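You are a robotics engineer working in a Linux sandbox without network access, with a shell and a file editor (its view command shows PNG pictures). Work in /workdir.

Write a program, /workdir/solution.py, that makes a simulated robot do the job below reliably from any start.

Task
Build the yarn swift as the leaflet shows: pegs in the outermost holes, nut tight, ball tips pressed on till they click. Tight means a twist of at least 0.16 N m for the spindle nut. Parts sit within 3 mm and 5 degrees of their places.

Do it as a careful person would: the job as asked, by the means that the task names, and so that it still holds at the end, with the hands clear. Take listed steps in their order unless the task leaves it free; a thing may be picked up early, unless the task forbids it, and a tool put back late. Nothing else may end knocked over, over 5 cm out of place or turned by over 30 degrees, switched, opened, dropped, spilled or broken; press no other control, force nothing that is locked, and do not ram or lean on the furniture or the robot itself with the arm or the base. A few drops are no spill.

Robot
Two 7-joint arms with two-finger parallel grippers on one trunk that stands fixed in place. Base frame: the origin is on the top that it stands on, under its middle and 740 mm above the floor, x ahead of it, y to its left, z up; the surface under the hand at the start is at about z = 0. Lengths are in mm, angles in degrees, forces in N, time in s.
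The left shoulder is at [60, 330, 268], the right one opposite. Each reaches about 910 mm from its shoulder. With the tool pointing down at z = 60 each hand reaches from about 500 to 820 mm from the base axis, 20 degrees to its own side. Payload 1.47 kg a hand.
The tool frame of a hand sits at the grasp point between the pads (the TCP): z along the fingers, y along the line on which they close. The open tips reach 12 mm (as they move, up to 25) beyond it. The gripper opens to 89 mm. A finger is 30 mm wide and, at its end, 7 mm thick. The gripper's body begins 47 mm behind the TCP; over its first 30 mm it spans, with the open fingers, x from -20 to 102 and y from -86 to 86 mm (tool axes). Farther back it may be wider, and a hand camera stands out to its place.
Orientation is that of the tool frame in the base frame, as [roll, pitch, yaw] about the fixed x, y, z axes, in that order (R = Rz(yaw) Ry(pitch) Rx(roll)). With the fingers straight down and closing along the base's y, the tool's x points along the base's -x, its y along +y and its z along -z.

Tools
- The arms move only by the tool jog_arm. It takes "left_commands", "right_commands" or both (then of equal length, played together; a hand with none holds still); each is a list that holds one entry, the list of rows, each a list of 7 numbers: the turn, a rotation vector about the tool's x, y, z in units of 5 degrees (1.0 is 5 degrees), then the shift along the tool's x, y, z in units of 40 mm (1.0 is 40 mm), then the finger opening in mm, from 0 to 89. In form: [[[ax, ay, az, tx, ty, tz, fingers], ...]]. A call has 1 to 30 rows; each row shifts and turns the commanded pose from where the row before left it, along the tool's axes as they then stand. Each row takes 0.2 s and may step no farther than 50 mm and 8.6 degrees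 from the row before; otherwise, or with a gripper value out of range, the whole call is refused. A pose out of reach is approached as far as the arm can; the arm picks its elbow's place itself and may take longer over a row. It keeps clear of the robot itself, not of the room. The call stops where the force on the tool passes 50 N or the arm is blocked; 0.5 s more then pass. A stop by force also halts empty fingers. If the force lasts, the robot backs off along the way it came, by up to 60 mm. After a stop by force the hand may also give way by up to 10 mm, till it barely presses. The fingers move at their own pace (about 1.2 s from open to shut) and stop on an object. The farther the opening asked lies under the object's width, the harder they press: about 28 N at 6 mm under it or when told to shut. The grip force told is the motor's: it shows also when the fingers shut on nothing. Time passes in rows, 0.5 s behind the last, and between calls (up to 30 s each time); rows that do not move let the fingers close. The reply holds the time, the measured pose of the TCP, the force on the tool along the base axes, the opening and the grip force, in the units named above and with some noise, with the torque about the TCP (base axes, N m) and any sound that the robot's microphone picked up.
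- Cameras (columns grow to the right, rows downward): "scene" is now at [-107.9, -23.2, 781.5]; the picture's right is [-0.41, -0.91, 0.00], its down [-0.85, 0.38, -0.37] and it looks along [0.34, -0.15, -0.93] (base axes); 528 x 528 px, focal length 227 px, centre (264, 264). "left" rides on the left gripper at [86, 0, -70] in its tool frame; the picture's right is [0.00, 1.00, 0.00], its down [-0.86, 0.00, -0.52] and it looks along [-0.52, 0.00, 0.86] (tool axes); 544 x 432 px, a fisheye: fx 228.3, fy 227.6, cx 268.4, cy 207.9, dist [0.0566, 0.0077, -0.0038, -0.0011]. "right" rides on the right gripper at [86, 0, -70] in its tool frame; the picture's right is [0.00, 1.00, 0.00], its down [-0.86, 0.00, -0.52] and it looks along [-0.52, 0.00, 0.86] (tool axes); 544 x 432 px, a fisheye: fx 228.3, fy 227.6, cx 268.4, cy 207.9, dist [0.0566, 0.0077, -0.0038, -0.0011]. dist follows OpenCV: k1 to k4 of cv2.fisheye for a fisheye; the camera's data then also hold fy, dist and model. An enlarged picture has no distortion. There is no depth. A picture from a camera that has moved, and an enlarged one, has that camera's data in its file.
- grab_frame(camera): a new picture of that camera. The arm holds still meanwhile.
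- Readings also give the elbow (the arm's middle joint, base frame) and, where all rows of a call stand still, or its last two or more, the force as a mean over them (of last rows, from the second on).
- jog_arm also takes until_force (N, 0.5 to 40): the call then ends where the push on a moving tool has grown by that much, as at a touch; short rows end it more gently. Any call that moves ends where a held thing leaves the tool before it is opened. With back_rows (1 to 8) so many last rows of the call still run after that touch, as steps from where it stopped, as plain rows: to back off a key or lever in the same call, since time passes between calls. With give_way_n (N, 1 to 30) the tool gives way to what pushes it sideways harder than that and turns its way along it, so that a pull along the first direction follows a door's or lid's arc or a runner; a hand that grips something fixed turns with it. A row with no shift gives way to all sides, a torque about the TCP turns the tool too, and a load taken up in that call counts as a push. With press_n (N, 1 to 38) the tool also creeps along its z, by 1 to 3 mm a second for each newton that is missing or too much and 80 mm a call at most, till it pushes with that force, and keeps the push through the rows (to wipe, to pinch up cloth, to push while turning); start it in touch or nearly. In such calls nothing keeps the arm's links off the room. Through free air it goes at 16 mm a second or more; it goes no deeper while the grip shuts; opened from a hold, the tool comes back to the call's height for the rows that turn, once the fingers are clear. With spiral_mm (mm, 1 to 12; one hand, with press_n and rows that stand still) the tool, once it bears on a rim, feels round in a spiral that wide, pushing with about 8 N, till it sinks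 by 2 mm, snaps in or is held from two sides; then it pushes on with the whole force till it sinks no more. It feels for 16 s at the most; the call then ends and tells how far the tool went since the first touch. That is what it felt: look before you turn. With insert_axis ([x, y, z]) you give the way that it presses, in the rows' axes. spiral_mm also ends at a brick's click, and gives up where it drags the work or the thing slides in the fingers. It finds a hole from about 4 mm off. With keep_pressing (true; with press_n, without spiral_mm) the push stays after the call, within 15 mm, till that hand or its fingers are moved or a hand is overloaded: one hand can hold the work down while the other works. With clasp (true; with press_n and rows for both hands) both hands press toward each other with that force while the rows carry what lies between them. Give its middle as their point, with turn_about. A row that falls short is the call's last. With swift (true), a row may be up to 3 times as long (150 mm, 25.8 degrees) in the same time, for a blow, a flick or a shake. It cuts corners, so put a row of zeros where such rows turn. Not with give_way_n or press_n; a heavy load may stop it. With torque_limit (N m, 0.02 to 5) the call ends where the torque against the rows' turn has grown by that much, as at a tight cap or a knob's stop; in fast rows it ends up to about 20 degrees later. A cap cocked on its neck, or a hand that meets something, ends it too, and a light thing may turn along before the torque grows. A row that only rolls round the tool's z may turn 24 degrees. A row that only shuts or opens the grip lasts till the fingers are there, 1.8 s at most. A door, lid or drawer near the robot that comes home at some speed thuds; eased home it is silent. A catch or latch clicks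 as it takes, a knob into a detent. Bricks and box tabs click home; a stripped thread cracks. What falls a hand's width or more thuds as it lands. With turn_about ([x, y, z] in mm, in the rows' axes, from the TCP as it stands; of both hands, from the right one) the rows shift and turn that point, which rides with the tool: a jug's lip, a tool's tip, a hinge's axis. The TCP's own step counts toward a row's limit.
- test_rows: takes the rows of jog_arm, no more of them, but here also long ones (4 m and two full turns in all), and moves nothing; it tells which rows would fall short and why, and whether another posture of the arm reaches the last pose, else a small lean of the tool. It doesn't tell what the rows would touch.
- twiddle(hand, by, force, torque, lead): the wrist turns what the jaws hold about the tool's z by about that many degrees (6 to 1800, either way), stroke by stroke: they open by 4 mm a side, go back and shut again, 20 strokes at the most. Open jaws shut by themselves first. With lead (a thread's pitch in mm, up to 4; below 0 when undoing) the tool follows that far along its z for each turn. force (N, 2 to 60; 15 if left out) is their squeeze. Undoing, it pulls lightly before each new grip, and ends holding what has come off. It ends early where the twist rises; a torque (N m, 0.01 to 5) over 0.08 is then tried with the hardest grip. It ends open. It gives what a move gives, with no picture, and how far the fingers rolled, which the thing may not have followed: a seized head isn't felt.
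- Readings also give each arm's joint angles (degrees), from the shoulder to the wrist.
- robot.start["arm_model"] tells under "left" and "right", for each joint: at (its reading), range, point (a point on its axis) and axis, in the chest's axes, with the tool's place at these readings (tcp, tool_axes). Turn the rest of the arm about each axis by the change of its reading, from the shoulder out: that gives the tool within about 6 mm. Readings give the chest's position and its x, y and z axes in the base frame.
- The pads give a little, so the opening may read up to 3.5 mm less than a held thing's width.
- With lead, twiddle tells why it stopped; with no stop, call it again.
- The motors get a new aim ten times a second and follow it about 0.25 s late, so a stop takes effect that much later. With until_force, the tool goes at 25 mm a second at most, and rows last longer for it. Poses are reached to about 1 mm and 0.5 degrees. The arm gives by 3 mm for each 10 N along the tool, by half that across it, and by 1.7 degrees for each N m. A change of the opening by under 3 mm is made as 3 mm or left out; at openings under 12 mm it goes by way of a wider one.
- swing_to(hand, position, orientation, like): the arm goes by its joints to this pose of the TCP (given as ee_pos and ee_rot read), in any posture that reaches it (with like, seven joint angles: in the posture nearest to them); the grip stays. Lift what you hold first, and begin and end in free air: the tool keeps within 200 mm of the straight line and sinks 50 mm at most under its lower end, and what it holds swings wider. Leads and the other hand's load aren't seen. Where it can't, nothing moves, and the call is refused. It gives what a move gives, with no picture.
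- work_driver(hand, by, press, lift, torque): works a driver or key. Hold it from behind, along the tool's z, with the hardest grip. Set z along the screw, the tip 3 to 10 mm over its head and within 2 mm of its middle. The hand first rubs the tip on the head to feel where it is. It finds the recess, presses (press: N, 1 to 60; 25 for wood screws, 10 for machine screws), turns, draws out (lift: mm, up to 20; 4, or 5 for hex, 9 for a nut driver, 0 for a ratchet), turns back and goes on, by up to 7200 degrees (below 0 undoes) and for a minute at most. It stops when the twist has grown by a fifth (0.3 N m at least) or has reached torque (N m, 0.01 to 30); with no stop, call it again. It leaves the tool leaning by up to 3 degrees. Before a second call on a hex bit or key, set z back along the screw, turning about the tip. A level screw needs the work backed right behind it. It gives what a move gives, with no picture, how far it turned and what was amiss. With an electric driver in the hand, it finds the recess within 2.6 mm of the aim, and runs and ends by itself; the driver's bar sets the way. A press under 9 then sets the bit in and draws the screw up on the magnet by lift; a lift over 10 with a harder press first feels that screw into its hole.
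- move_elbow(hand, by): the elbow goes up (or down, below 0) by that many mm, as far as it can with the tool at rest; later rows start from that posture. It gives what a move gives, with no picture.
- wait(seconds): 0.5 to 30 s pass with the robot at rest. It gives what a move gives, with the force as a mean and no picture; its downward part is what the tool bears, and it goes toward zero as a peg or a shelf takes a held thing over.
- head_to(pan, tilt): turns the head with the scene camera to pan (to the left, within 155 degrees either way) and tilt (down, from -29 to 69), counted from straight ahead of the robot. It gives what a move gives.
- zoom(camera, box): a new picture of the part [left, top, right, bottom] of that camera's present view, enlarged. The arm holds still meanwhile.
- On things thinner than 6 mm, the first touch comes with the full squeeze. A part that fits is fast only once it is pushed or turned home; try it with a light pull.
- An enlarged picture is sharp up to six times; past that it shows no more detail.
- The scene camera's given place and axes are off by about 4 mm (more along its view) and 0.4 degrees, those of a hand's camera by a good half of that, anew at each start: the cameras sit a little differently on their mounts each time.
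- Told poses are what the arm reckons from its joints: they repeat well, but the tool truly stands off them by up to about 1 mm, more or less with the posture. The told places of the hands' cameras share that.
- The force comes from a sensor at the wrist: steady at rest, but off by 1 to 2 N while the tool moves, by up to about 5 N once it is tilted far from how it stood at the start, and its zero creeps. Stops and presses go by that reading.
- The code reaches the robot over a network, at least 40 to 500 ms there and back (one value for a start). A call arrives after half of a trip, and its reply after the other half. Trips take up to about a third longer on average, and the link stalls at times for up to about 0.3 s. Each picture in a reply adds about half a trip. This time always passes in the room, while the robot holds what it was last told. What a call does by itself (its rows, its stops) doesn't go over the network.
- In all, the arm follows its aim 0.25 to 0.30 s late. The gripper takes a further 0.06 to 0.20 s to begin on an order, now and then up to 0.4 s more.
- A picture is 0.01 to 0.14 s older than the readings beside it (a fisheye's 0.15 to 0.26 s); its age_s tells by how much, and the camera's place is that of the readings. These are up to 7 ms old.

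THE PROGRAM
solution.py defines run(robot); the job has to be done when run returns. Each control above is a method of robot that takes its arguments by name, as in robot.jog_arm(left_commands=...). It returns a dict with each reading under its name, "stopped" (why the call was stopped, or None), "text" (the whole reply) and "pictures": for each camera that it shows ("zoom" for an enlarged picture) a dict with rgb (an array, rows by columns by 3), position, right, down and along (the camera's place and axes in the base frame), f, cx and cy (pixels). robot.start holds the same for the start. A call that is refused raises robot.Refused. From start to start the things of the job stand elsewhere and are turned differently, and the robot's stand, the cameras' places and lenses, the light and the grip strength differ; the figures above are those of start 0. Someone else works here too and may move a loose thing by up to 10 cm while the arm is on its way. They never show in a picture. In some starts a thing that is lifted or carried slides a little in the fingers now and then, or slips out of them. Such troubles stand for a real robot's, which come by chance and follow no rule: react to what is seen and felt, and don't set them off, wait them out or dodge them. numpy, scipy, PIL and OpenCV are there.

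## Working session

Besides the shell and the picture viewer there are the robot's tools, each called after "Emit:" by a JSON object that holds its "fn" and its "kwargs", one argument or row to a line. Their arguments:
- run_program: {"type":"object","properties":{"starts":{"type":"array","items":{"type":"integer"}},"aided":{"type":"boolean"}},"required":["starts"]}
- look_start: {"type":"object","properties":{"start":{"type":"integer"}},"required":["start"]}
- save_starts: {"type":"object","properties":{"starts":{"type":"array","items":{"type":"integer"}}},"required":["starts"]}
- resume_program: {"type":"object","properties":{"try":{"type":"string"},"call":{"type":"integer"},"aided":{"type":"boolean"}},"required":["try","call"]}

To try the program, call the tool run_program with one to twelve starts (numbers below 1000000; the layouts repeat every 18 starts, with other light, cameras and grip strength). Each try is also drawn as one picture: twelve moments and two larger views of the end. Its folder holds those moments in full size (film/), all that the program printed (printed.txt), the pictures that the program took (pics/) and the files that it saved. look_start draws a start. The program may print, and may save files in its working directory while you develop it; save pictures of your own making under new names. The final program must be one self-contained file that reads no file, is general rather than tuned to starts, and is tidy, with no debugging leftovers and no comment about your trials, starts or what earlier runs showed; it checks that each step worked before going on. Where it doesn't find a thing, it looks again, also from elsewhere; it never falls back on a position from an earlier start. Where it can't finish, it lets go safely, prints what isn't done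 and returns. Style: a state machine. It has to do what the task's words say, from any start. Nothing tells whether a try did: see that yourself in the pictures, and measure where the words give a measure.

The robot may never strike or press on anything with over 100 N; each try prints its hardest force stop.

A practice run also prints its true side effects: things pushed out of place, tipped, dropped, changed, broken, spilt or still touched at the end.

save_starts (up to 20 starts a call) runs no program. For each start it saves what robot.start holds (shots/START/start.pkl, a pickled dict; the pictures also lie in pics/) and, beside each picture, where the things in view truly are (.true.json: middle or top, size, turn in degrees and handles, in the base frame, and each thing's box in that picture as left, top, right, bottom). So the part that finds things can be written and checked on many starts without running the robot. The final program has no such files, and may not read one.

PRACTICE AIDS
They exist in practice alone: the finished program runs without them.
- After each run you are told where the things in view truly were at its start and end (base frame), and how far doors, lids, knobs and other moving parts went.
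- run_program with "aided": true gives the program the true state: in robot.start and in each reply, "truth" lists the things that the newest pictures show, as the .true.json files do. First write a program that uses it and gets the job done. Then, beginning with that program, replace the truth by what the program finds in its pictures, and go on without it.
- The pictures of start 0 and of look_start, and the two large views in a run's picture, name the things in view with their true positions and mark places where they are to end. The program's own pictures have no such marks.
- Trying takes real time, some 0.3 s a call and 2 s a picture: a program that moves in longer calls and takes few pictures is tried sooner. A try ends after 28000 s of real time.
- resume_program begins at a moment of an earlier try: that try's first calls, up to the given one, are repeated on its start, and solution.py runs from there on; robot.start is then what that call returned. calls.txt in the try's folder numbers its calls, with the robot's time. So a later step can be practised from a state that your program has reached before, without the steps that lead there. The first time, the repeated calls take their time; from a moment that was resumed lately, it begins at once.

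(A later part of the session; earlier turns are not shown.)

```bash
cd /workdir; cat src/00_head.py src/10_parts.py src/20_vision.py
```

```text
"""Builds the yarn swift as its leaflet shows.

Lengths are in mm, angles in degrees, forces in N. A pose is a 4 x 4 matrix. A part's own frame
lies in the middle of its underside (a peg's under its collar), z up and x along a bar.
"""
import math
from collections import namedtuple
from contextlib import suppress
from copy import copy
from itertools import islice, product

import cv2
import numpy as np
from scipy.optimize import least_squares
from scipy.sparse.csgraph import dijkstra
from scipy.spatial.transform import Rotation as Rot


class Trouble(Exception):
    """A step did not go as it should."""


# ---------------------------------------------------------------- geometry

UP = np.array([0., 0., 1.])


def norm(v):
    return np.linalg.norm(v, axis=-1)


def dot(a, b):
    return np.sum(a * b, -1)


def unit(v):
    return v / np.maximum(norm(v), 1e-9)[..., None]


def wrap(deg, period=360.):
    return (deg + period / 2) % period - period / 2


def lattice(*ranges):
    """A row for each combination of the values."""
    return np.stack(np.meshgrid(*ranges), -1).reshape(-1, len(ranges))


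def flat(deg):
    """Level unit vector(s) at a heading."""
    a = np.radians(deg)
    return np.stack([np.cos(a), np.sin(a), np.zeros_like(a)], -1)


def heading_of(v):
    return np.degrees(np.arctan2(v[..., 1], v[..., 0]))


def frame(place=(0, 0, 0), axes=np.eye(3)):
    place, axes = np.asarray(place, float), np.asarray(axes, float)
    pose = np.zeros(np.broadcast_shapes(place.shape[:-1], axes.shape[:-2]) + (4, 4))
    pose[..., :3, :3], pose[..., :3, 3], pose[..., 3, 3] = axes, place, 1
    return pose


def upright(place, yaw=0.):
    ahead = flat(np.asarray(yaw, float))
    return frame(place, np.stack([ahead, np.cross(UP, ahead), UP + 0 * ahead], -1))


def downward(place, heading, lean=0.):
    """Tool pose: fingers down, the camera toward heading, the wrist leaning that way by lean."""
    heading, lean = np.broadcast_arrays(np.asarray(heading, float), np.radians(lean))
    ahead, c, s = flat(heading), np.cos(lean)[..., None], np.sin(lean)[..., None]
    return frame(place, np.stack([ahead * c - UP * s, flat(heading - 90), -UP * c - ahead * s], -1))


def nudge(six):
    """Pose from a shift and a rotation vector."""
    return frame(six[:3], Rot.from_rotvec(six[3:], degrees=True).as_matrix())


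def shifted(pose, by):
    return frame(pose[..., :3, 3] + by, pose[..., :3, :3])


def raised(pose, by):
    return shifted(pose, UP * by)


def carry(pose, points):
    return np.asarray(points, float) @ pose[:3, :3].T + pose[:3, 3]


def place_of(pose):
    return pose[..., :3, 3]


def yaw_of(pose):
    return heading_of(pose[..., :3, 0])


def tilt_of(pose):
    return math.degrees(math.acos(np.clip(pose[2, 2], -1, 1)))


def turn_between(a, b):
    return Rot.from_matrix(a[:3, :3].T @ b[:3, :3]).as_rotvec(degrees=True)


def between(a, b, share):
    turn = Rot.from_rotvec(turn_between(a, b) * share, degrees=True).as_matrix()
    return frame(place_of(a) + (place_of(b) - place_of(a)) * share, a[:3, :3] @ turn)


inv = np.linalg.inv


# ---------------------------------------------------------------- shapes of the parts

def ring(centre, radius):
    rim = flat(np.linspace(0, 360, int(np.clip(5 * radius, 24, 64)), endpoint=False))
    return np.asarray(centre, float) + radius * rim, np.cross(UP, rim)


def stretch(a, b, spacing=3.):
    a, b = np.asarray(a, float), np.asarray(b, float)
    count = max(2, int(norm(b - a) / spacing))
    shares = (np.arange(count)[:, None] + .5) / count
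    return a + shares * (b - a), np.tile(unit(b - a), (count, 1))


class Drum(namedtuple('Drum', 'z0 r0 z1 r1 rims', defaults=('both',))):
    """A round solid about z; rims names the ends that show as edges."""

    def edges(self, eye):
        found = [ring((0, 0, z), r) for z, r, end in ((self.z0, self.r0, 'bottom'), (self.z1, self.r1, 'top'))
                 if self.rims in ('both', end)]
        grazing = (self.r0 + (self.r1 - self.r0) * (eye[2] - self.z0) / (self.z1 - self.z0)) / max(norm(eye[:2]), 1e-6)
        if abs(grazing) < .9 and self.z1 - self.z0 > 4:
            for side in flat(heading_of(eye) + np.array([1, -1]) * math.degrees(math.acos(grazing))):
                found.append(stretch(side * self.r0 + UP * self.z0, side * self.r1 + UP * self.z1, 2.))
        return found

    def holds(self, p):
        radius = np.interp(p[..., 2], (self.z0, self.z1), (self.r0, self.r1))
        return (p[..., 2] > self.z0) & (p[..., 2] < self.z1) & (norm(p[..., :2]) < radius - .05)


class Globe(namedtuple('Globe', 'z radius')):
    """A ball, cut off at z = 0."""

    def edges(self, eye):
        view = eye - UP * self.z
        near = self.radius / norm(view)
        across = unit(np.cross(view, [.01, 1, 0]))
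        axes = np.stack([across, np.cross(unit(view), across), unit(view)])
        points, tangents = ring((0, 0, self.radius * near), self.radius * math.sqrt(1 - near ** 2))
        points = points @ axes + UP * self.z
        return [(points[points[:, 2] > 0], (tangents @ axes)[points[:, 2] > 0])]

    def holds(self, p):
        return (p[..., 2] > 0) & (norm(p - UP * self.z) < self.radius - .3)


class Block(namedtuple('Block', 'x0 x1 width z0 z1')):
    """A stretch of a bar."""

    def edges(self, eye):
        half = self.width / 2
        found = [stretch((self.x0, y, z), (self.x1, y, z)) for y in (-half, half) for z in (self.z0, self.z1)]
        return found + [stretch((x, -half, self.z1), (x, half, self.z1), 1.5) for x in (self.x0, self.x1)]

    def holds(self, p):
        return ((p[..., 0] > self.x0) & (p[..., 0] < self.x1) & (abs(p[..., 1]) < self.width / 2)
                & (p[..., 2] > self.z0) & (p[..., 2] < self.z1))


class Bore(namedtuple('Bore', 'x z radius')):
    """The mouth of a hole."""

    def edges(self, eye):
        return [ring((self.x, 0, self.z), self.radius)]

    def holds(self, p):
        return np.zeros(p.shape[:-1], bool)


class Notch(namedtuple('Notch', 'x width z')):
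    """Two edges across a bar, x from its middle."""

    def edges(self, eye):
        half = self.width / 2 - 3
        return [stretch((x, -half, self.z), (x, half, self.z), 1.5) for x in (-self.x, self.x)]

    def holds(self, p):
        return np.zeros(p.shape[:-1], bool)


def bar(length, width, height, notch_up, holes=()):
    """A bar with chamfered edges; its middle hole comes last."""
    end, face, notch, mouth = length / 2, width - .4, width / 2 + .3, width / 2 + 1.8
    holes = [Bore(side * x, height, 5.15) for x in holes for side in (-1, 1)]
    if not notch_up:
        return [Block(-end, end, face, 0, height), *holes, Bore(0, height, 5.15)]
    return [Block(-end, -mouth, face, 0, height), Block(mouth, end, face, 0, height), Notch(notch, width, height - 1.5),
            Block(-notch, notch, face, 0, height / 2), *holes, Bore(0, height / 2, 5.15)]


def bored(height, side, face, hole):
    """The top of a turned part: its chamfer and its countersunk hole."""
    return [Drum(height - 1, side, height, face, 'top'), Bore(0, height, hole + 1), Bore(0, height - 1, hole)]


SPINDLE_TOP = 115.
SPINDLE = [Drum(95, 4.09, SPINDLE_TOP - 1.5, 4.09, 'none'), Drum(SPINDLE_TOP - 1.5, 4.09, SPINDLE_TOP, 3.05, 'top')]
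PEG_TOP, PEG_SHOULDER, PEG_STEM = 99.5, 89.5, 16.
STUD = [Drum(PEG_SHOULDER, 3.85, PEG_TOP - 1.6, 3.85, 'none'), Drum(PEG_TOP - 1.6, 3.85, PEG_TOP, 2.85, 'top')]
PEG_HOLES = (120., 160., 200.)
PEG_RADIUS = PEG_HOLES[-1]
RACK_PLACES = (-84., -28., 28., 84.)

# The room that a thing takes: length, width, lowest and highest z. A round thing has no length.
Kind = namedtuple('Kind', 'patch length width bottom top solids')
KINDS = {
    'base': Kind('foot', 300, 40, 0, 22, [*bar(300, 40, 22, True)[:-1], Drum(22, 4.09, 95, 4.09, 'none'), *SPINDLE]),
    'foot': Kind('foot', 300, 40, 0, 22, bar(300, 40, 22, False)),
    'lower arm': Kind('arm', 440, 34, 0, 18, bar(440, 34, 18, True, PEG_HOLES)),
    'upper arm': Kind('arm', 440, 34, 0, 18, bar(440, 34, 18, False, PEG_HOLES)),
    'spacer': Kind('spacer', 0, 45, 0, 40, [Drum(0, 22, 12, 22, 'bottom'), Drum(12, 22, 39, 17.1, 'none'),
                                            Bore(0, 0, 5.5), *bored(39.6, 17.1, 16.2, 4.5)]),
    'washer': Kind('washer', 0, 32, 0, 8, [Drum(0, 16, 6.6, 16, 'bottom'), *bored(7.6, 16, 15.55, 4.45)]),
    'nut': Kind('nut', 0, 29, 0, 14, [Drum(0, 9, 4, 9), Drum(4, 14.7, 13, 14.7, 'bottom'),
                                      Bore(0, 0, 5.3), *bored(14, 14.7, 14.2, 4.3)]),
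    'ball': Kind('ball', 0, 28, 0, 24, [Globe(10, 13.6), Drum(0, 9.8, 4, 12.2, 'bottom'),
                                        Bore(0, 0, 5.2), Bore(0, 1, 4.1)]),
    'peg': Kind('peg', 0, 14, -PEG_STEM, PEG_TOP, [Drum(-PEG_STEM, 4.8, 0, 4.8, 'none'), Drum(0, 14, 3.5, 14),
                                                   Drum(6, 6.85, PEG_SHOULDER, 6.85, 'top'), *STUD]),
    'rack': Kind('rack', 232, 50, 0, 22, None),
    'leaflet': Kind('leaflet', 430, 10, 0, 263, None),
}
KIT = ('lower arm', 'upper arm', 'base', 'foot', 'leaflet', 'rack', 'spacer', 'nut',
       *['washer'] * 2, *['ball'] * 4, *['peg'] * 4)
# Bars that look alike from afar; the first has its notch up.
TWINS = {'arm': ('lower arm', 'upper arm'), 'foot': ('base', 'foot')}
# The tilts at which a part can come to rest on the table.
RESTS = {'base': (0, 90), 'spacer': (0, 100, 180), 'nut': (0, 90, 180), 'ball': (0, 112, 145, 180), 'peg': (94.5,)}


def resting(name, tilt):
    """The pose of a part that rests on the table with its middle over the origin and its top tilted toward x."""
    kind = KINDS[name]
    if not tilt:
        return np.eye(4)
    pose = nudge([0, 0, 0, 0, tilt, 0]) @ upright(-UP * (kind.bottom + kind.top) / 2, 90 * bool(kind.length))
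    eye = carry(inv(pose), (0, 999, 0))
    points = np.vstack([edge for solid in kind.solids for edge, _ in solid.edges(eye)])
    return raised(pose, -carry(pose, points)[:, 2].min())


class Part:
    """A thing of the kit. pose is None while it is missing; misses are the places where it was sought in vain."""

    def __init__(self, name, pose=None):
        self.name, self.pose, self.fitted, self.misses = name, pose, False, []

    @property
    def kind(self):
        return KINDS[self.name]

    @property
    def fallen(self):
        return self.pose is not None and tilt_of(self.pose) > 45

    @property
    def rest(self):
        """The part's pose in a level frame under its middle."""
        return resting(self.name, tilt_of(self.pose) * self.fallen)

    @property
    def ground(self):
        """That level frame, on the table."""
        level = self.pose @ inv(self.rest)
        return upright(place_of(level) * [1, 1, 0], yaw_of(level))

    def lose(self):
        if self.pose is not None:
            self.misses.append(self.pose)
        self.pose, self.fitted = None, False

    def find(self, ground):
        """Notes where the part was sighted. The rack's ends look alike, so it has turned as little as it can."""
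        if self.name == 'rack' and self.misses:
            before = yaw_of(self.misses[-1])
            ground = upright(place_of(ground), before + wrap(yaw_of(ground) - before, 180))
        self.pose = ground @ resting(self.name, RESTS.get(self.name, (0,))[0])


# ---------------------------------------------------------------- pictures

# Colours as log(R/G), log(G/B) and log(G) against the table's: (middle, spread).
COLOURS = {
    'table': ((0, 0, -.1), (.09, .09, .7)),
    'white': ((.17, .2, .7), (.08, .09, .3)),
    'paper': ((.2, .27, .45), (.08, .1, .35)),
    'pine': ((.32, .48, .5), (.09, .14, .3)),
    'walnut': ((.42, .32, -.3), (.12, .11, .45)),
    'oak': ((.4, .52, -.15), (.1, .13, .4)),
    'cherry': ((.68, .52, -.4), (.13, .18, .5)),
    'red': ((1.08, .24, -.7), (.22, .14, .6)),
    'brass': ((.45, 1.15, -.1), (.17, .35, .6)),
}
TO_TONES = np.array([[1, 0, 0], [-1, 1, 1], [0, -1, 0]], np.float32)


def sample(image, pixels):
    """The image at pixel places of any shape; NaN outside of it."""
    spots = pixels.reshape(-1, pixels.shape[-2], 2).astype(np.float32)
    found = cv2.remap(image, spots, None, cv2.INTER_LINEAR, borderValue=(np.nan,) * 4)
    return found.reshape(pixels.shape[:-1] + image.shape[2:])


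class Picture:
    """A pinhole picture, its camera's told pose and the correction of that pose."""

    def __init__(self, data, mount=np.eye(4), gripper=None):
        self.gripper = gripper
        axes = np.stack([data['right'], data['down'], data['along']], 1)
        self.told = frame(data['position'], Rot.from_matrix(axes).as_matrix())
        self.pose = self.told @ mount
        self.focal, self.centre = data['f'], np.array([data['cx'], data['cy']]) - .5
        self.rgb = np.asarray(data['rgb'], np.float32)

    def project(self, points):
        local = (points - place_of(self.pose)) @ self.pose[:3, :3]
        return self.focal * local[..., :2] / np.maximum(local[..., 2:], 1e-3) + self.centre

    def scale(self, point):
        """Pixels per mm at a point."""
        return self.focal / ((point - place_of(self.pose)) @ self.pose[:3, 2])

    def hides(self, points):
        """Which points lie behind the fingers or the body of the camera's own gripper."""
        if self.gripper is None:
            return np.zeros(len(points), bool)
        tool, opening, reach = self.gripper
        points, eye = carry(inv(tool), points), carry(inv(tool), place_of(self.pose))
        x, y, z = np.moveaxis(eye + (points - eye)[:, None] * np.linspace(.3, 1, 60)[:, None], -1, 0)
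        out = abs(y) - opening / 2
        finger = (abs(x) < 16) & (z < reach + 1) & (out > -.5) & (out < np.interp(z, (-30, -5, reach), (45, 14, 9)))
        return np.any(finger | (x < 21) & (z < -45), 1)

    def tones(self, blur):
        return np.log(cv2.GaussianBlur(self.rgb, (0, 0), blur) + 6) @ TO_TONES

    def table_tone(self):
        """The tone of the blue table top, which serves as the white balance."""
        tones = self.tones(2)[::4, ::4].reshape(-1, 3)
        warmth = tones[:, 0] + tones[:, 1]
        return np.median(tones[warmth < np.percentile(warmth, 8) + .13], 0)

    def slopes(self, blur):
        """Structure tensor (xx, xy, yy) of the colour, with light and shade counting less."""
        image = np.log(cv2.GaussianBlur(self.rgb, (0, 0), blur) + 20) @ TO_TONES
        image *= np.float32([1, 1, .4]) * blur
        dy, dx = np.gradient(image, axis=(0, 1))
        return np.stack([(dx * dx).sum(2), (dx * dy).sum(2), (dy * dy).sum(2)], 2)


def likeness(tones, *colours):
    """How much each tone looks like one of the colours, from 0 to 1."""
    miss = np.min([np.sum(((tones - COLOURS[c][0]) / COLOURS[c][1]) ** 2, -1) for c in colours], 0)
    return np.nan_to_num(1 / (1 + (miss / 5) ** 3)).astype(np.float32)


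# ---------------------------------------------------------------- finding things from afar

# Seen from above at a height: a rectangle, or a disc (no width), of some colours on the table.
# A sighting's score is told as a share of the least that counts as clear.
Patch = namedtuple('Patch', 'colours height length width least')
PATCHES = {
    'foot': Patch(('walnut',), 18, 300, 40, .66),
    'arm': Patch(('pine',), 15, 440, 34, .6),
    'rack': Patch(('oak', 'cherry'), 20, 232, 50, .5),
    'leaflet': Patch(('paper',), 0, 420, 10, .6),
    'spacer': Patch(('cherry',), 20, 40, 0, .6),
    'washer': Patch(('white',), 6, 32, 0, .75),
    'nut': Patch(('brass',), 8, 26, 0, .55),
    'ball': Patch(('red',), 12, 26, 0, .4),
    'peg': Patch(('cherry',), 9, 108, 14, .6),
    'tipped base': Patch(('walnut',), 30, 300, 24, .66),
}
CELL, DIM = 2.5, .7
Sighting = namedtuple('Sighting', 'score pose')


def patch_points(kind):
    """Sample points inside a thing's patch and around it."""
    length, width = PATCHES[kind].length, PATCHES[kind].width
    if not width:
        rim = flat(np.arange(0, 360, 22.5))[:, :2]
        return (np.vstack([rim * length * .27, rim * length * .38]),
                np.vstack([rim * (length * .62 + 4), rim * (length * .62 + 8)]))
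    along = np.linspace(4 - length / 2, length / 2 - 4, 16)
    ends = [(s * (length / 2 + gap), 0) for s in (1, -1) for gap in (6, 9, 12, 16)]
    if kind == 'leaflet':
        return np.array([(x, 5) for x in along]), np.array([(x, -9) for x in along] + ends)
    inside = [(x, s * (width / 2 - 5)) for x in along for s in (1, -1)]
    return np.array(inside), np.array([(x, s * (width / 2 + 9)) for x in along for s in (1, -1)] + ends)


def sight(picture, kind):
    """The likely places of a kind of thing in a picture from high up."""
    colours, height, length, width, least = PATCHES[kind]
    eye = place_of(picture.pose)
    corner = np.array([-300., eye[1] - 700])
    cells = np.stack(np.meshgrid(np.arange(450), np.arange(560), indexing='ij'), -1)
    ground = np.dstack([corner + CELL * cells, np.full(cells.shape[:2], height)])
    tones = sample(picture.tones(.8), picture.project(ground)) - picture.table_tone()
    own = likeness(tones, *colours)
    around = likeness(tones, 'table', *(('cherry',) if kind == 'rack' else ()))
    inside, outside = patch_points(kind)

    def rate(spots, yaws):
        turns = upright((0, 0, 0), yaws)[:, :2, :2] / CELL
        means = [np.nan_to_num(sample(image, (spots[:, None] + points @ turns.transpose(0, 2, 1))[..., ::-1])).mean(1)
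                 for image, points in ((own, inside), (around, outside))]
        return means[0] * means[1]

    step, span = 2 if width else 1, int(((width or length) * 1.2 + 24) / CELL)
    likely = (cv2.blur(own, (5, 5)) > .25) & (cv2.blur(around, (span, span)) > .1)
    seeds = np.argwhere(likely[::step, ::step])[:30000] * step
    if not len(seeds):
        return []
    yaws = [0] if not width else np.arange(-140, -39, 3) if kind == 'leaflet' else np.arange(0, 180, 3)
    scores = np.array([rate(seeds, np.full(len(seeds), yaw)) for yaw in yaws])
    best, found = scores.max(0), []
    fine = lattice(*[np.linspace(-3, 3, 13)] * 2, np.linspace(-3, 3, 13) if width else [0])
    while len(found) < 30 and best.max() > .15:
        i = best.argmax()
        trials = fine + [*seeds[i], yaws[scores[:, i].argmax()]]
        rates = rate(trials[:, :2], trials[:, 2])
        x, y, yaw = trials[rates >= rates.max() * .97].mean(0)
        pose = upright([*(corner + CELL * np.array([x, y])), 0], yaw)
        found.append(Sighting(float(rates.max()) / least, pose))
        local = abs((seeds - [x, y]) * CELL @ pose[:2, :2])
        best[(local[:, 0] < length * .7) & (local[:, 1] < (width or length) * .7)] = 0
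    return [s for s in found if s.score > DIM]


def table_sides(pictures):
    """The y of the table's right and left edge, as far as the pictures show it."""
    ys = np.arange(-1300., 1300, 10)
    ground = np.stack(np.meshgrid(np.arange(0., 700, 10), ys, [0.]), -1)[:, :, 0]
    blue = np.max([likeness(sample(p.tones(.8), p.project(ground)) - p.table_tone(), 'table') for p in pictures], 0)
    rows = ys[np.sum(blue > .6, 1) >= 8]
    if not len(rows):
        raise Trouble('the table is not in view')
    return rows.min(), rows.max()


# ---------------------------------------------------------------- measuring from near by

def outline(solids, pose, eye):
    """Points on the edges that an eye sees of a body, and their directions, in its own frame."""
    eye = carry(inv(pose), eye)
    points, tangents = (np.vstack(v) for v in zip(*(e for s in solids for e in s.edges(eye))))
    rays = points[:, None] + unit(eye - points)[:, None] * np.geomspace(1.2, 110, 22)[:, None]
    seen = ~np.any([s.holds(rays).any(1) for s in solids], 0)
    return points[seen], tangents[seen]


def edge_strength(slopes, pixels, normals):
    xx, xy, yy = np.moveaxis(sample(slopes, pixels), -1, 0)
    u, v = normals[..., 0], normals[..., 1]
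    across = np.maximum(xx * u * u + 2 * xy * u * v + yy * v * v, 0)
    return np.sqrt(across) - np.sqrt(np.maximum(xx + yy - across, 0))


class Trace:
    """A body's outline in one picture, and the picture's edges next to it."""
    MARGIN = 6

    def __init__(self, picture, solids, pose):
        self.picture = picture
        points, tangents = outline(solids, pose, place_of(picture.pose))
        pixels = picture.project(carry(pose, points))
        inside = np.all((pixels > self.MARGIN) & (pixels < len(picture.rgb) - self.MARGIN), 1)
        inside &= ~picture.hides(carry(pose, points))
        self.points, self.pixels = points[inside], pixels[inside]
        ahead = picture.project(carry(pose, self.points + .1 * tangents[inside])) - self.pixels
        self.normals = unit(ahead[:, ::-1] * [1, -1])
        self.scale = picture.scale(carry(pose, self.points))

    def snap(self, slopes, span):
        """Takes for each point the strongest edge within span mm across the outline."""
        offsets = np.linspace(-span, span, 33)
        steps = self.normals[:, None] * (self.scale[:, None] * offsets)[..., None]
        strength = np.nan_to_num(edge_strength(slopes, self.pixels[:, None] + steps, self.normals[:, None]))
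        peaks = np.zeros_like(strength)
        middle = strength[:, 1:-1]
        peaks[:, 1:-1] = middle * ((middle >= strength[:, 2:]) & (middle >= strength[:, :-2]))
        rows, best = np.arange(len(peaks)), (peaks * (1 - .6 * (offsets / span) ** 2)).argmax(1)
        self.edges = self.pixels + steps[rows, best]
        self.weights = np.clip(peaks[rows, best] / .02 - .2, 0, 1)

    def misses(self, pose):
        pixels = self.picture.project(carry(pose, self.points))
        return np.sum((pixels - self.edges) * self.normals, 1) / self.scale


Fit = namedtuple('Fit', 'pose support traces')
CLEAR, SEEN, FAINT = .62, .45, .3


def fit(pictures, solids, guess, spread, search, about=np.eye(4)):
    """Lays a body's outline on the edges in the pictures.

    spread tells how far the pose may be off, as shift and turn of a frame about that rides on the body.
    The shifts up to search (by axis) are tried out first. support is the share of the outline found.
    """
    spread, six = np.array(spread, float), np.zeros(6)
    free = spread > 0
    traces = [Trace(p, solids, guess) for p in pictures]
    if min(len(t.points) for t in traces) < 12:
        return Fit(guess, 0., traces)
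    step = max(.5, max(search) / 20)
    grid = lattice(*[np.arange(-(s // step), s // step + 1) * step for s in search])
    score = 0
    for t in traces:
        few = slice(None, None, 1 + len(t.points) // 250)
        pixels = t.picture.project(carry(guess, t.points[few] + grid[:, None] @ about[:3, :3].T))
        blur = max(1.2, .8 * step * np.median(t.scale))
        strength = np.nan_to_num(edge_strength(t.picture.slopes(blur), pixels, t.normals[few]))
        score = score + (strength / (abs(strength) + .04)).mean(1)
    six[:3] = grid[np.argmax(score)]
    slopes = [p.slopes(1.5) for p in pictures]

    def pose_at(values):
        six[free] = values
        return guess @ about @ nudge(six) @ inv(about)

    def residuals(values):
        pose = pose_at(values)
        return np.concatenate([t.weights * t.misses(pose) for t in traces] + [.25 * values / spread[free]])

    pose = guess @ about @ nudge(six) @ inv(about)
    for span in (2.5, 1.6, 1., .7):
        traces = [Trace(p, solids, pose) for p in pictures]
        if min(len(t.points) for t in traces) < 12:
            return Fit(guess, 0., traces)
        for t, s in zip(traces, slopes):
            t.snap(s, span)
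        pose = pose_at(least_squares(residuals, six[free], loss='cauchy', f_scale=span / 4, max_nfev=12).x)
    support = min(np.mean(t.weights * (abs(t.misses(pose)) < .5)) for t in traces)
    return Fit(pose, float(support), traces)


def best_fit(fits):
    return max(fits, key=lambda f: f.support * len(f.traces[0].points))


def shows(picture, solids, pose):
    """The share of a body's outline that the picture shows at a pose."""
    trace = Trace(picture, solids, pose)
    if len(trace.points) < 12:
        return 0.
    trace.snap(picture.slopes(1.5), 1.5)
    return float(np.mean(trace.weights * (abs(trace.misses(pose)) < 1.2)))


def turn_of(picture, part):
    """How far a bar has turned about its middle, by up to an eighth of a round."""
    solids, slopes = part.kind.solids[:-1], picture.slopes(3)

    def score(trial):
        trace = Trace(picture, solids, trial)
        if len(trace.points) < 12:
            return -1
        strength = np.nan_to_num(edge_strength(slopes, trace.pixels[None], trace.normals))
        return np.mean(strength / (abs(strength) + .04))

    guess = max(part.pose @ upright((0, 0, 0), np.arange(-44, 44.1, .75)), key=score)
    found = fit([picture], solids, guess, (1, 1, 0, 0, 0, 2), (0, 0, 0))
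    return wrap(yaw_of(found.pose) - yaw_of(part.pose))


def fit_rest(picture, part):
    """The fit of that way to rest on the table which explains most of a part's edges."""
    ground, fits = part.ground, []
    for tilt in RESTS[part.name]:
        rest, turned = resting(part.name, tilt), bool(tilt % 180)
        spread = (8, 8, 0, 0, 0, 8 * bool(turned or part.kind.length))
        for yaw in range(0, 360, 360 if not turned else 90 if part.name in ('base', 'peg') else 15):
            guess = ground @ upright((0, 0, 0), yaw) @ rest
            fits.append(fit([picture], part.kind.solids, guess, spread, (15, 15, 0), inv(rest)))
    return max(fits, key=lambda f: len(f.traces[0].points) * (f.support - .5) + 4 * f.pose[2, 2] - 99 * (not f.support))


def fit_mount(pictures, solids, guess):
    """Corrects a camera's place on its hand from pictures of one body: the correction and the body's pose."""
    spread = np.array([2.5] * 3 + [.25] * 3 + [30, 30, .3, 5])
    values = np.zeros(10)

    def pose_at(v):
        for picture in pictures:
            picture.pose = picture.told @ nudge(v[:6])
        return guess @ upright(v[6:9], v[9])

    def residuals(v):
        pose = pose_at(v)
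        return np.concatenate([t.weights * t.misses(pose) for t in traces] + [.5 * v / spread])

    for search in (10, 2):
        pose = pose_at(values)
        fits = [fit([p], solids, pose, (5, 5, 1.5, 0, 0, 2), (search, search, 0)) for p in pictures]
        traces = [f.traces[0] for f in fits if f.support > .35]
        if len(traces) < 3:
            raise Trouble('the spindle is not seen well enough to check the camera')
        values = least_squares(residuals, values, loss='soft_l1', f_scale=.25, max_nfev=30).x
    return nudge(values[:6]), pose_at(values)
```

```bash
cd /workdir; sed -n 330,392p src/60_job.py; cat src/30_arms.py
```

```text
            if steps > most:
                self.site, most = site, steps
            if most == len(STEPS):
                break
        if not most:
            raise Trouble('there is no room to build the swift')
        return self.choose

    def choose(self):
        """Picks a part for the next step and the way to take it. If need be it is first righted or set down nearer."""
        if self.complete:
            return self.finish
        self.choices += 1
        if self.choices > CHOICES:
            return self.give_up
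        room, step, target, self.part = self.room, self.step, self.place, None
        self.offered = self.home = False
        spare = [part for part in room.named(step.name) if not part.fitted]
        spare = [part for part in spare if not part.fallen] or spare
        self.park_others(self.worker)
        for room.leeway, slant in ((0., False), (12., False), (12., True)):
            move = best_of(room, moves_toward(room, self.worker, spare, target))
            self.aside = not move or needs_righting(move.part)
            if not move:
                self.park(self.worker)
                move = best_relay(room, self.worker, spare, target, slant)
            if move:
                break
        if not move and self.troubles:
            move = best_drag(room, [part for part in spare if part not in room.racked()])
        if not move:
            self.part = spare[self.troubles % len(spare)]
            raise Trouble(f'the {step.name} cannot be brought to its place from where it seems to lie')
        self.part, self.move, self.target = move.part, move, move.put @ inv(move.hold) if self.aside else target
        return self.approach

    def approach(self):
        """Measures the part from above. If it is another or lies otherwise than thought, the plan is made anew."""
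        hand, part = self.move.hand, self.part
        self.send(hand, self.move.hover)
        self.way_up = place_of(hand.aim - raised(self.move.pick, LIFT))
        hand.set_fingers(self.move.width + FINGER_PLAY)
        name, before = part.name, part.pose
        self.measure(part)
        turned = abs(tilt_of(part.pose) - tilt_of(before)) > 1 or norm(turn_between(before, part.pose)) > 8
        if turned or part.name != name:
            return self.next_plan
        self.move = self.move._replace(pick=part.pose @ inv(before) @ self.move.pick)
        return self.drag if self.move.drags else self.pick

    def drag(self):
        """Slides a part into the open, with the shut fingertips on its top."""
        hand, move = self.hand, self.move
        hand.set_fingers(0)
        self.come_down()
        if not self.touch_down(raised(move.pick, -3)):
            raise Trouble(f'the fingertips did not meet the {self.part.name}')
        hand.move(raised(hand.aim, -2), 1)
        hand.move(shifted(hand.aim, place_of(move.put - move.pick)), 4, until_force=15)
        self.rise()
        hand.set_fingers(move.width + FINGER_PLAY)
        self.part.pose = self.target
        return self.next_plan


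# ---------------------------------------------------------------- the arms

class Chain:
    """One arm's joints, built from the model that the robot gives."""

    def __init__(self, model, chest):
        self.at = np.array(model['at'])
        self.limits = np.array(model['range'])
        self.points = np.array(model['point']) + chest
        self.axes = unit(np.array(model['axis']))
        self.tcp = np.array(model['tcp']) + chest
        self.tool = Rot.from_matrix(np.array(model['tool_axes']).T).as_matrix()
        self.shoulder = self.points[0]
        points, axes, tool = (v[0] for v in self.forward(np.zeros((1, 7))))
        self.signs = np.sign([axes[0, 2], axes[4, 2], axes[6, 2]])
        self.upper, self.fore = points[3] - points[1], points[4] - points[3]
        self.wrist = place_of(tool) - points[4]

    def forward(self, q):
        """Joint points, joint axes and tool poses for rows of joint angles."""
        turn, shift = np.tile(np.eye(3), (len(q), 1, 1)), np.zeros((len(q), 3))
        points, axes = [], []
        for j in range(7):
            points.append(turn @ self.points[j] + shift)
            axes.append(turn @ self.axes[j])
            step = Rot.from_rotvec(np.outer(q[:, j] - self.at[j], self.axes[j]), degrees=True)
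            turn = turn @ step.as_matrix()
            shift = points[-1] - turn @ self.points[j]
        return np.stack(points, 1), np.stack(axes, 1), frame(turn @ self.tcp + shift, turn @ self.tool)

    def inverse(self, poses):
        """Joint angles with the elbow upright for tool poses, and which of them are in reach."""
        poses = np.reshape(poses, (-1, 4, 4))
        z = poses[:, :3, 2]
        upper, fore = norm(self.upper), norm(self.fore)
        hub = place_of(poses) - self.wrist[2] * z - self.shoulder
        out = unit(hub * [1, 1, 0])
        side = unit(out - z * dot(out, z)[:, None])
        for _ in range(8):
            wrist = hub + self.wrist[0] * side
            ahead, span = np.sign(dot(wrist, out)), np.maximum(norm(wrist), 1.)
            azimuth = heading_of(wrist * ahead[:, None])
            rise = np.arctan2(norm(wrist[:, :2]) * ahead, wrist[:, 2])
            a, b = (np.arccos(np.clip((m * m + span ** 2 - n * n) / (2 * m * span), -1, 1))
                    for m, n in ((upper, fore), (fore, upper)))
            pitch = rise + b - math.atan2(self.fore[0], self.fore[2])
            axis = flat(azimuth) * np.sin(pitch)[:, None] + UP * np.cos(pitch)[:, None]
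            normal = flat(azimuth + 90)
            hinge = np.cross(axis, z)
            hinge = unit(hinge * np.sign(dot(hinge, normal))[:, None] + 1e-3 * normal)
            before, side = side, unit(np.cross(z, hinge))

        def angle(start, end, about):
            return np.degrees(np.arctan2(dot(np.cross(start, end), about), dot(start, end)))

        shoulder = np.degrees(rise - a - math.atan2(self.upper[0], self.upper[2]))
        q = np.stack([azimuth * self.signs[0], shoulder, 0 * azimuth, np.degrees(pitch) - shoulder,
                      angle(normal, hinge, axis) * self.signs[1], angle(axis, z, hinge),
                      angle(side, poses[:, :3, 0], z) * self.signs[2]], 1)
        ok = (span < upper + fore - 12) & (span > 90) & (norm(side - before) < .01)
        ok &= np.all((q > self.limits[:, 0] + 4) & (q < self.limits[:, 1] - 4), 1)
        return q, ok


SHUT_TIP = 24.3


def tip_reach(opening):
    """How far the fingertips stand beyond the TCP."""
    return float(np.interp(opening, (22, 32, 45, 60, 75, 89), (25, 24.7, 23.5, 20.9, 17, 12)))


class Fingers(namedtuple('Fingers', 'opening')):
    """The edges of the fingertips that a hand's camera sees, in the tool's frame."""
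    LINES = np.array([((-13, .5, 0), (13, .5, 0)), ((-15, .25, -3), (-15, .25, -30)),
                      ((15, 2.5, -1.2), (15, 6.5, -1.2)), ((15, 7.2, -1), (15, 7.2, -9))])

    def edges(self, eye):
        lines = self.LINES + (0, self.opening / 2, tip_reach(self.opening))
        return [stretch(a, b, norm(b - a) / 12.5) for side in (1, -1) for a, b in lines * (1, side, 1)]

    def holds(self, p):
        return np.zeros(p.shape[:-1], bool)


class Hand:
    """An arm with its gripper and camera.

    aim is the pose that the motors were last given; shortfalls are the poses to which the robot would not go.
    """

    def __init__(self, robot, name, readings):
        self.robot, self.name, self.readings = robot, name, readings
        self.chain = Chain(robot.start['arm_model'][name], np.array(robot.start['chest position']))
        lens = robot.start['pictures'][name]
        self.eye = inv(self.pose) @ Picture(lens).told
        self.lens = np.array([[lens['f'], 0, lens['cx']], [0, lens['fy'], lens['cy']], [0, 0, 1]])
        self.distortion, self.picture_size = np.array(lens['dist'], float), lens['rgb'].shape[1::-1]
        self.mount, self.shortfalls = np.eye(4), []
        self.aim, self.opening, self.trail = self.pose, min(self.width, 89.), []
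        self.load, self.load_pose, self.load_width, self.clicked = None, None, 0., False

    def reading(self, what):
        return np.array(self.readings[f'{self.name}_{what}'], float)

    @property
    def pose(self):
        return frame(self.reading('ee_pos'), Rot.from_euler('xyz', self.reading('ee_rot'), degrees=True).as_matrix())

    @property
    def joints(self):
        return self.reading('joint angles')

    @property
    def width(self):
        return float(self.reading('width'))

    @property
    def thrust(self):
        """How hard the hand presses down."""
        return float(self.reading('contact_force')[2])

    @property
    def holding(self):
        return self.load is not None and abs(self.width - self.load_width) < 5 and self.reading('finger_force') > 10

    def shuns(self, poses):
        """Which of the poses lie within 25 mm and about 45 degrees of a shortfall."""
        return np.any([(norm(place_of(poses - pose)) < 25) & (np.sum(poses[:, :3, :3] * pose[:3, :3], (1, 2)) > 2.4)
                       for pose in self.shortfalls], 0)

    def take(self, part, load_pose):
        self.load, self.load_pose, self.load_width = part, load_pose, self.width

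    def call(self, control, **arguments):
        try:
            reply = getattr(self.robot, control)(**arguments)
        except self.robot.Refused as refusal:
            raise Trouble(f'{control} was refused: {refusal}') from refusal
        self.readings.update({key: value for key, value in reply.items() if key != 'pictures'})
        heard = reply['text'].partition('heard:')[2]
        self.clicked |= 'snap' in heard or 'click' in heard
        return reply

    def jog(self, poses, **options):
        """One row to each of the poses. Tells why the call stopped early, if it did."""
        rows = [[*(turn_between(a, b) / 5), *(place_of(inv(a) @ b) / 40), self.opening]
                for a, b in zip([self.aim, *poses], poses)]
        stopped = self.call('jog_arm', **{f'{self.name}_commands': [np.array(rows).tolist()]}, **options)['stopped']
        if 'press_n' in options:
            self.aim = self.pose
        elif stopped:
            way = unit(place_of(poses[-1]) - place_of(self.aim))
            self.aim = shifted(self.aim, way * dot(way, place_of(self.pose) - place_of(self.aim)))
        else:
            self.aim = poses[-1]
        if norm(place_of(self.aim) - place_of(self.pose)) > 8 + .6 * norm(self.reading('contact_force')):
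            self.aim = self.pose
            if not stopped:
                self.shortfalls.append(poses[-1])
                return 'fell short'
        return stopped

    def glide(self, goal, step=30., **options):
        """Moves in a straight line, by step mm a row. Tells why it stopped early, if it did."""
        count = math.ceil(max(norm(place_of(goal) - place_of(self.aim)) / step,
                              norm(turn_between(self.aim, goal)) / min(step / 2, 7), 1e-3))
        poses = [between(self.aim, goal, (k + 1) / count) for k in range(count)]
        for first in range(0, count, 30):
            stopped = self.jog(poses[first:first + 30], **options)
            if stopped:
                return stopped
        return None

    def move(self, goal, step=30., **options):
        stopped = self.glide(goal, step, **options)
        if stopped:
            raise Trouble(f'the {self.name} hand was stopped: {stopped}')

    def home_in(self, goal, tolerance=.35):
        """Comes down on a pose, again and again with the miss taken out, as the joints have play."""
        aim = goal
        for _ in range(3):
            self.move(raised(aim, 8))
            self.jog([raised(aim, 4), aim])
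            miss = place_of(goal) - place_of(self.pose)
            if norm(miss[:2]) < tolerance:
                break
            aim = shifted(aim, .7 * miss)

    def swing(self, goal, joints):
        """Goes by the joints to a pose. Where the robot won't swing, the tool is led along the same way."""
        angles = Rot.from_matrix(goal[:3, :3]).as_euler('xyz', degrees=True)
        try:
            stopped = self.call('swing_to', hand=self.name, position=place_of(goal).tolist(),
                                orientation=angles.tolist(), like=joints.tolist())['stopped']
        except Trouble:
            way = np.linspace(self.joints, joints, 2 + int(abs(joints - self.joints).max() / 10))
            for pose in [*self.chain.forward(way)[2][1:-1], goal]:
                self.move(pose)
            return
        self.aim = self.pose if stopped else goal
        if stopped:
            raise Trouble(f'the {self.name} arm was stopped: {stopped}')

    def set_fingers(self, opening):
        self.opening = float(np.clip(opening, 0, 89))
        for _ in range(3):
            before = self.width
            self.jog([self.aim] * 2)
            if abs(self.width - self.opening) < 2 or abs(self.width - before) < .5 or self.reading('finger_force') > 15:
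                break

    def look(self, point, radius):
        """An enlarged picture of what lies within radius of a point."""
        local = carry(inv(self.pose @ self.eye), point)
        middle = cv2.fisheye.distortPoints(local[None, None, :2] / max(local[2], 1.), self.lens, self.distortion)[0, 0]
        half = int(np.clip(self.lens[0, 0] * radius / norm(local), 36, 140))
        corner = np.clip(middle - half, 0, np.array(self.picture_size) - 2 * half).astype(int)
        return self.zoom([*corner.tolist(), *(corner + 2 * half).tolist()])

    def zoom(self, box):
        data = self.call('zoom', camera=self.name, box=box)['pictures']['zoom']
        return Picture(data, self.mount, (self.pose, self.width, tip_reach(self.width)))

    def check_camera(self):
        """Corrects the camera's place on the hand by where it sees the open fingertips."""
        picture = self.look(carry(self.pose, UP * 8), self.width / 2 + 22)
        picture.gripper = None
        found = fit([picture], [Fingers(self.width)], self.pose, (5, 5, 5, 0, 0, 0), (6, 6, 10),
                    frame(axes=self.eye[:3, :3]))
        if found.support > SEEN:
            self.mount = inv(picture.told) @ self.pose @ inv(found.pose) @ picture.pose


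def tipping(hub, point, angle):
    """How the cross moves when it tips on its spindle, down on the side of a point."""
    out = unit((point - hub) * [1, 1, 0])
    return frame(hub + 10 * out) @ nudge([0, 0, 0, *(np.cross(UP, out) * angle)]) @ frame(-hub - 10 * out)


class Push:
    """A push at the end of an arm. The cross tips on its spindle under it, so the hand follows that arc.

    seat is the tool's pose with the part home and the cross level; height tells how far the part is from home.
    """
    PLAY, SLACK, GIVE = 4.3, .7, .11

    def __init__(self, hand, hub, seat, height):
        self.hand, self.hub, self.seat = hand, hub, seat
        self.rest, self.lead = hand.thrust, UP * height
        self.follow([self.tipped(shifted(seat, self.lead), angle) for angle in np.linspace(0, self.PLAY, 10)])

    def tipped(self, pose, angle):
        return tipping(self.hub, place_of(self.seat), angle) @ pose

    def follow(self, poses):
        stopped = self.hand.jog(poses)
        if stopped:
            raise Trouble(f'the push was stopped: {stopped}')
        self.force = self.hand.thrust - self.rest
        self.angle = self.PLAY + self.SLACK + self.GIVE * self.force
        *self.drift, self.height = place_of(self.tipped(self.hand.pose, -self.angle)) - place_of(self.seat)

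    def press(self, force, lowest):
        """Goes deeper till the part clicks, the force is reached or the height is down to lowest."""
        while not self.hand.clicked and self.force < force and self.height > lowest:
            by = np.clip(.6 * (force - self.force), 1, 2.5)
            self.lead = self.lead - [*(.4 * np.array(self.drift)), by]
            self.follow([self.tipped(shifted(self.seat, self.lead + UP * left), self.angle) for left in (by / 2, 0)])

    def rock(self, radius):
        """Circles about the line of the push, to free a held part that has caught on an edge."""
        leads = [*(self.lead + radius * flat(np.arange(0, 361, 45))), self.lead]
        self.follow([self.tipped(shifted(self.seat, lead), self.angle) for lead in leads])

    def roll(self, lean):
        """Leans the shut fingertips all round about a ball's middle, which rights one that sits askew."""
        middle = frame(UP * (SHUT_TIP + KINDS['ball'].width / 2))
        turns = lean * np.r_[.5, np.ones(13), .5, 0][:, None] * flat(np.arange(16) * 30.)
        self.follow([self.hand.aim @ middle @ nudge([0, 0, 0, *turn]) @ inv(middle) for turn in turns])

    def ease_off(self):
        """Takes the force off and lets the cross come back level."""
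        slack, shares = UP * self.height, np.linspace(1, 0, 12)
        leads = slack + np.outer(np.maximum(2 * shares - 1, 0), self.lead - slack)
        self.hand.jog([self.tipped(shifted(self.seat, lead), self.angle * s) for lead, s in zip(leads, shares)])
```

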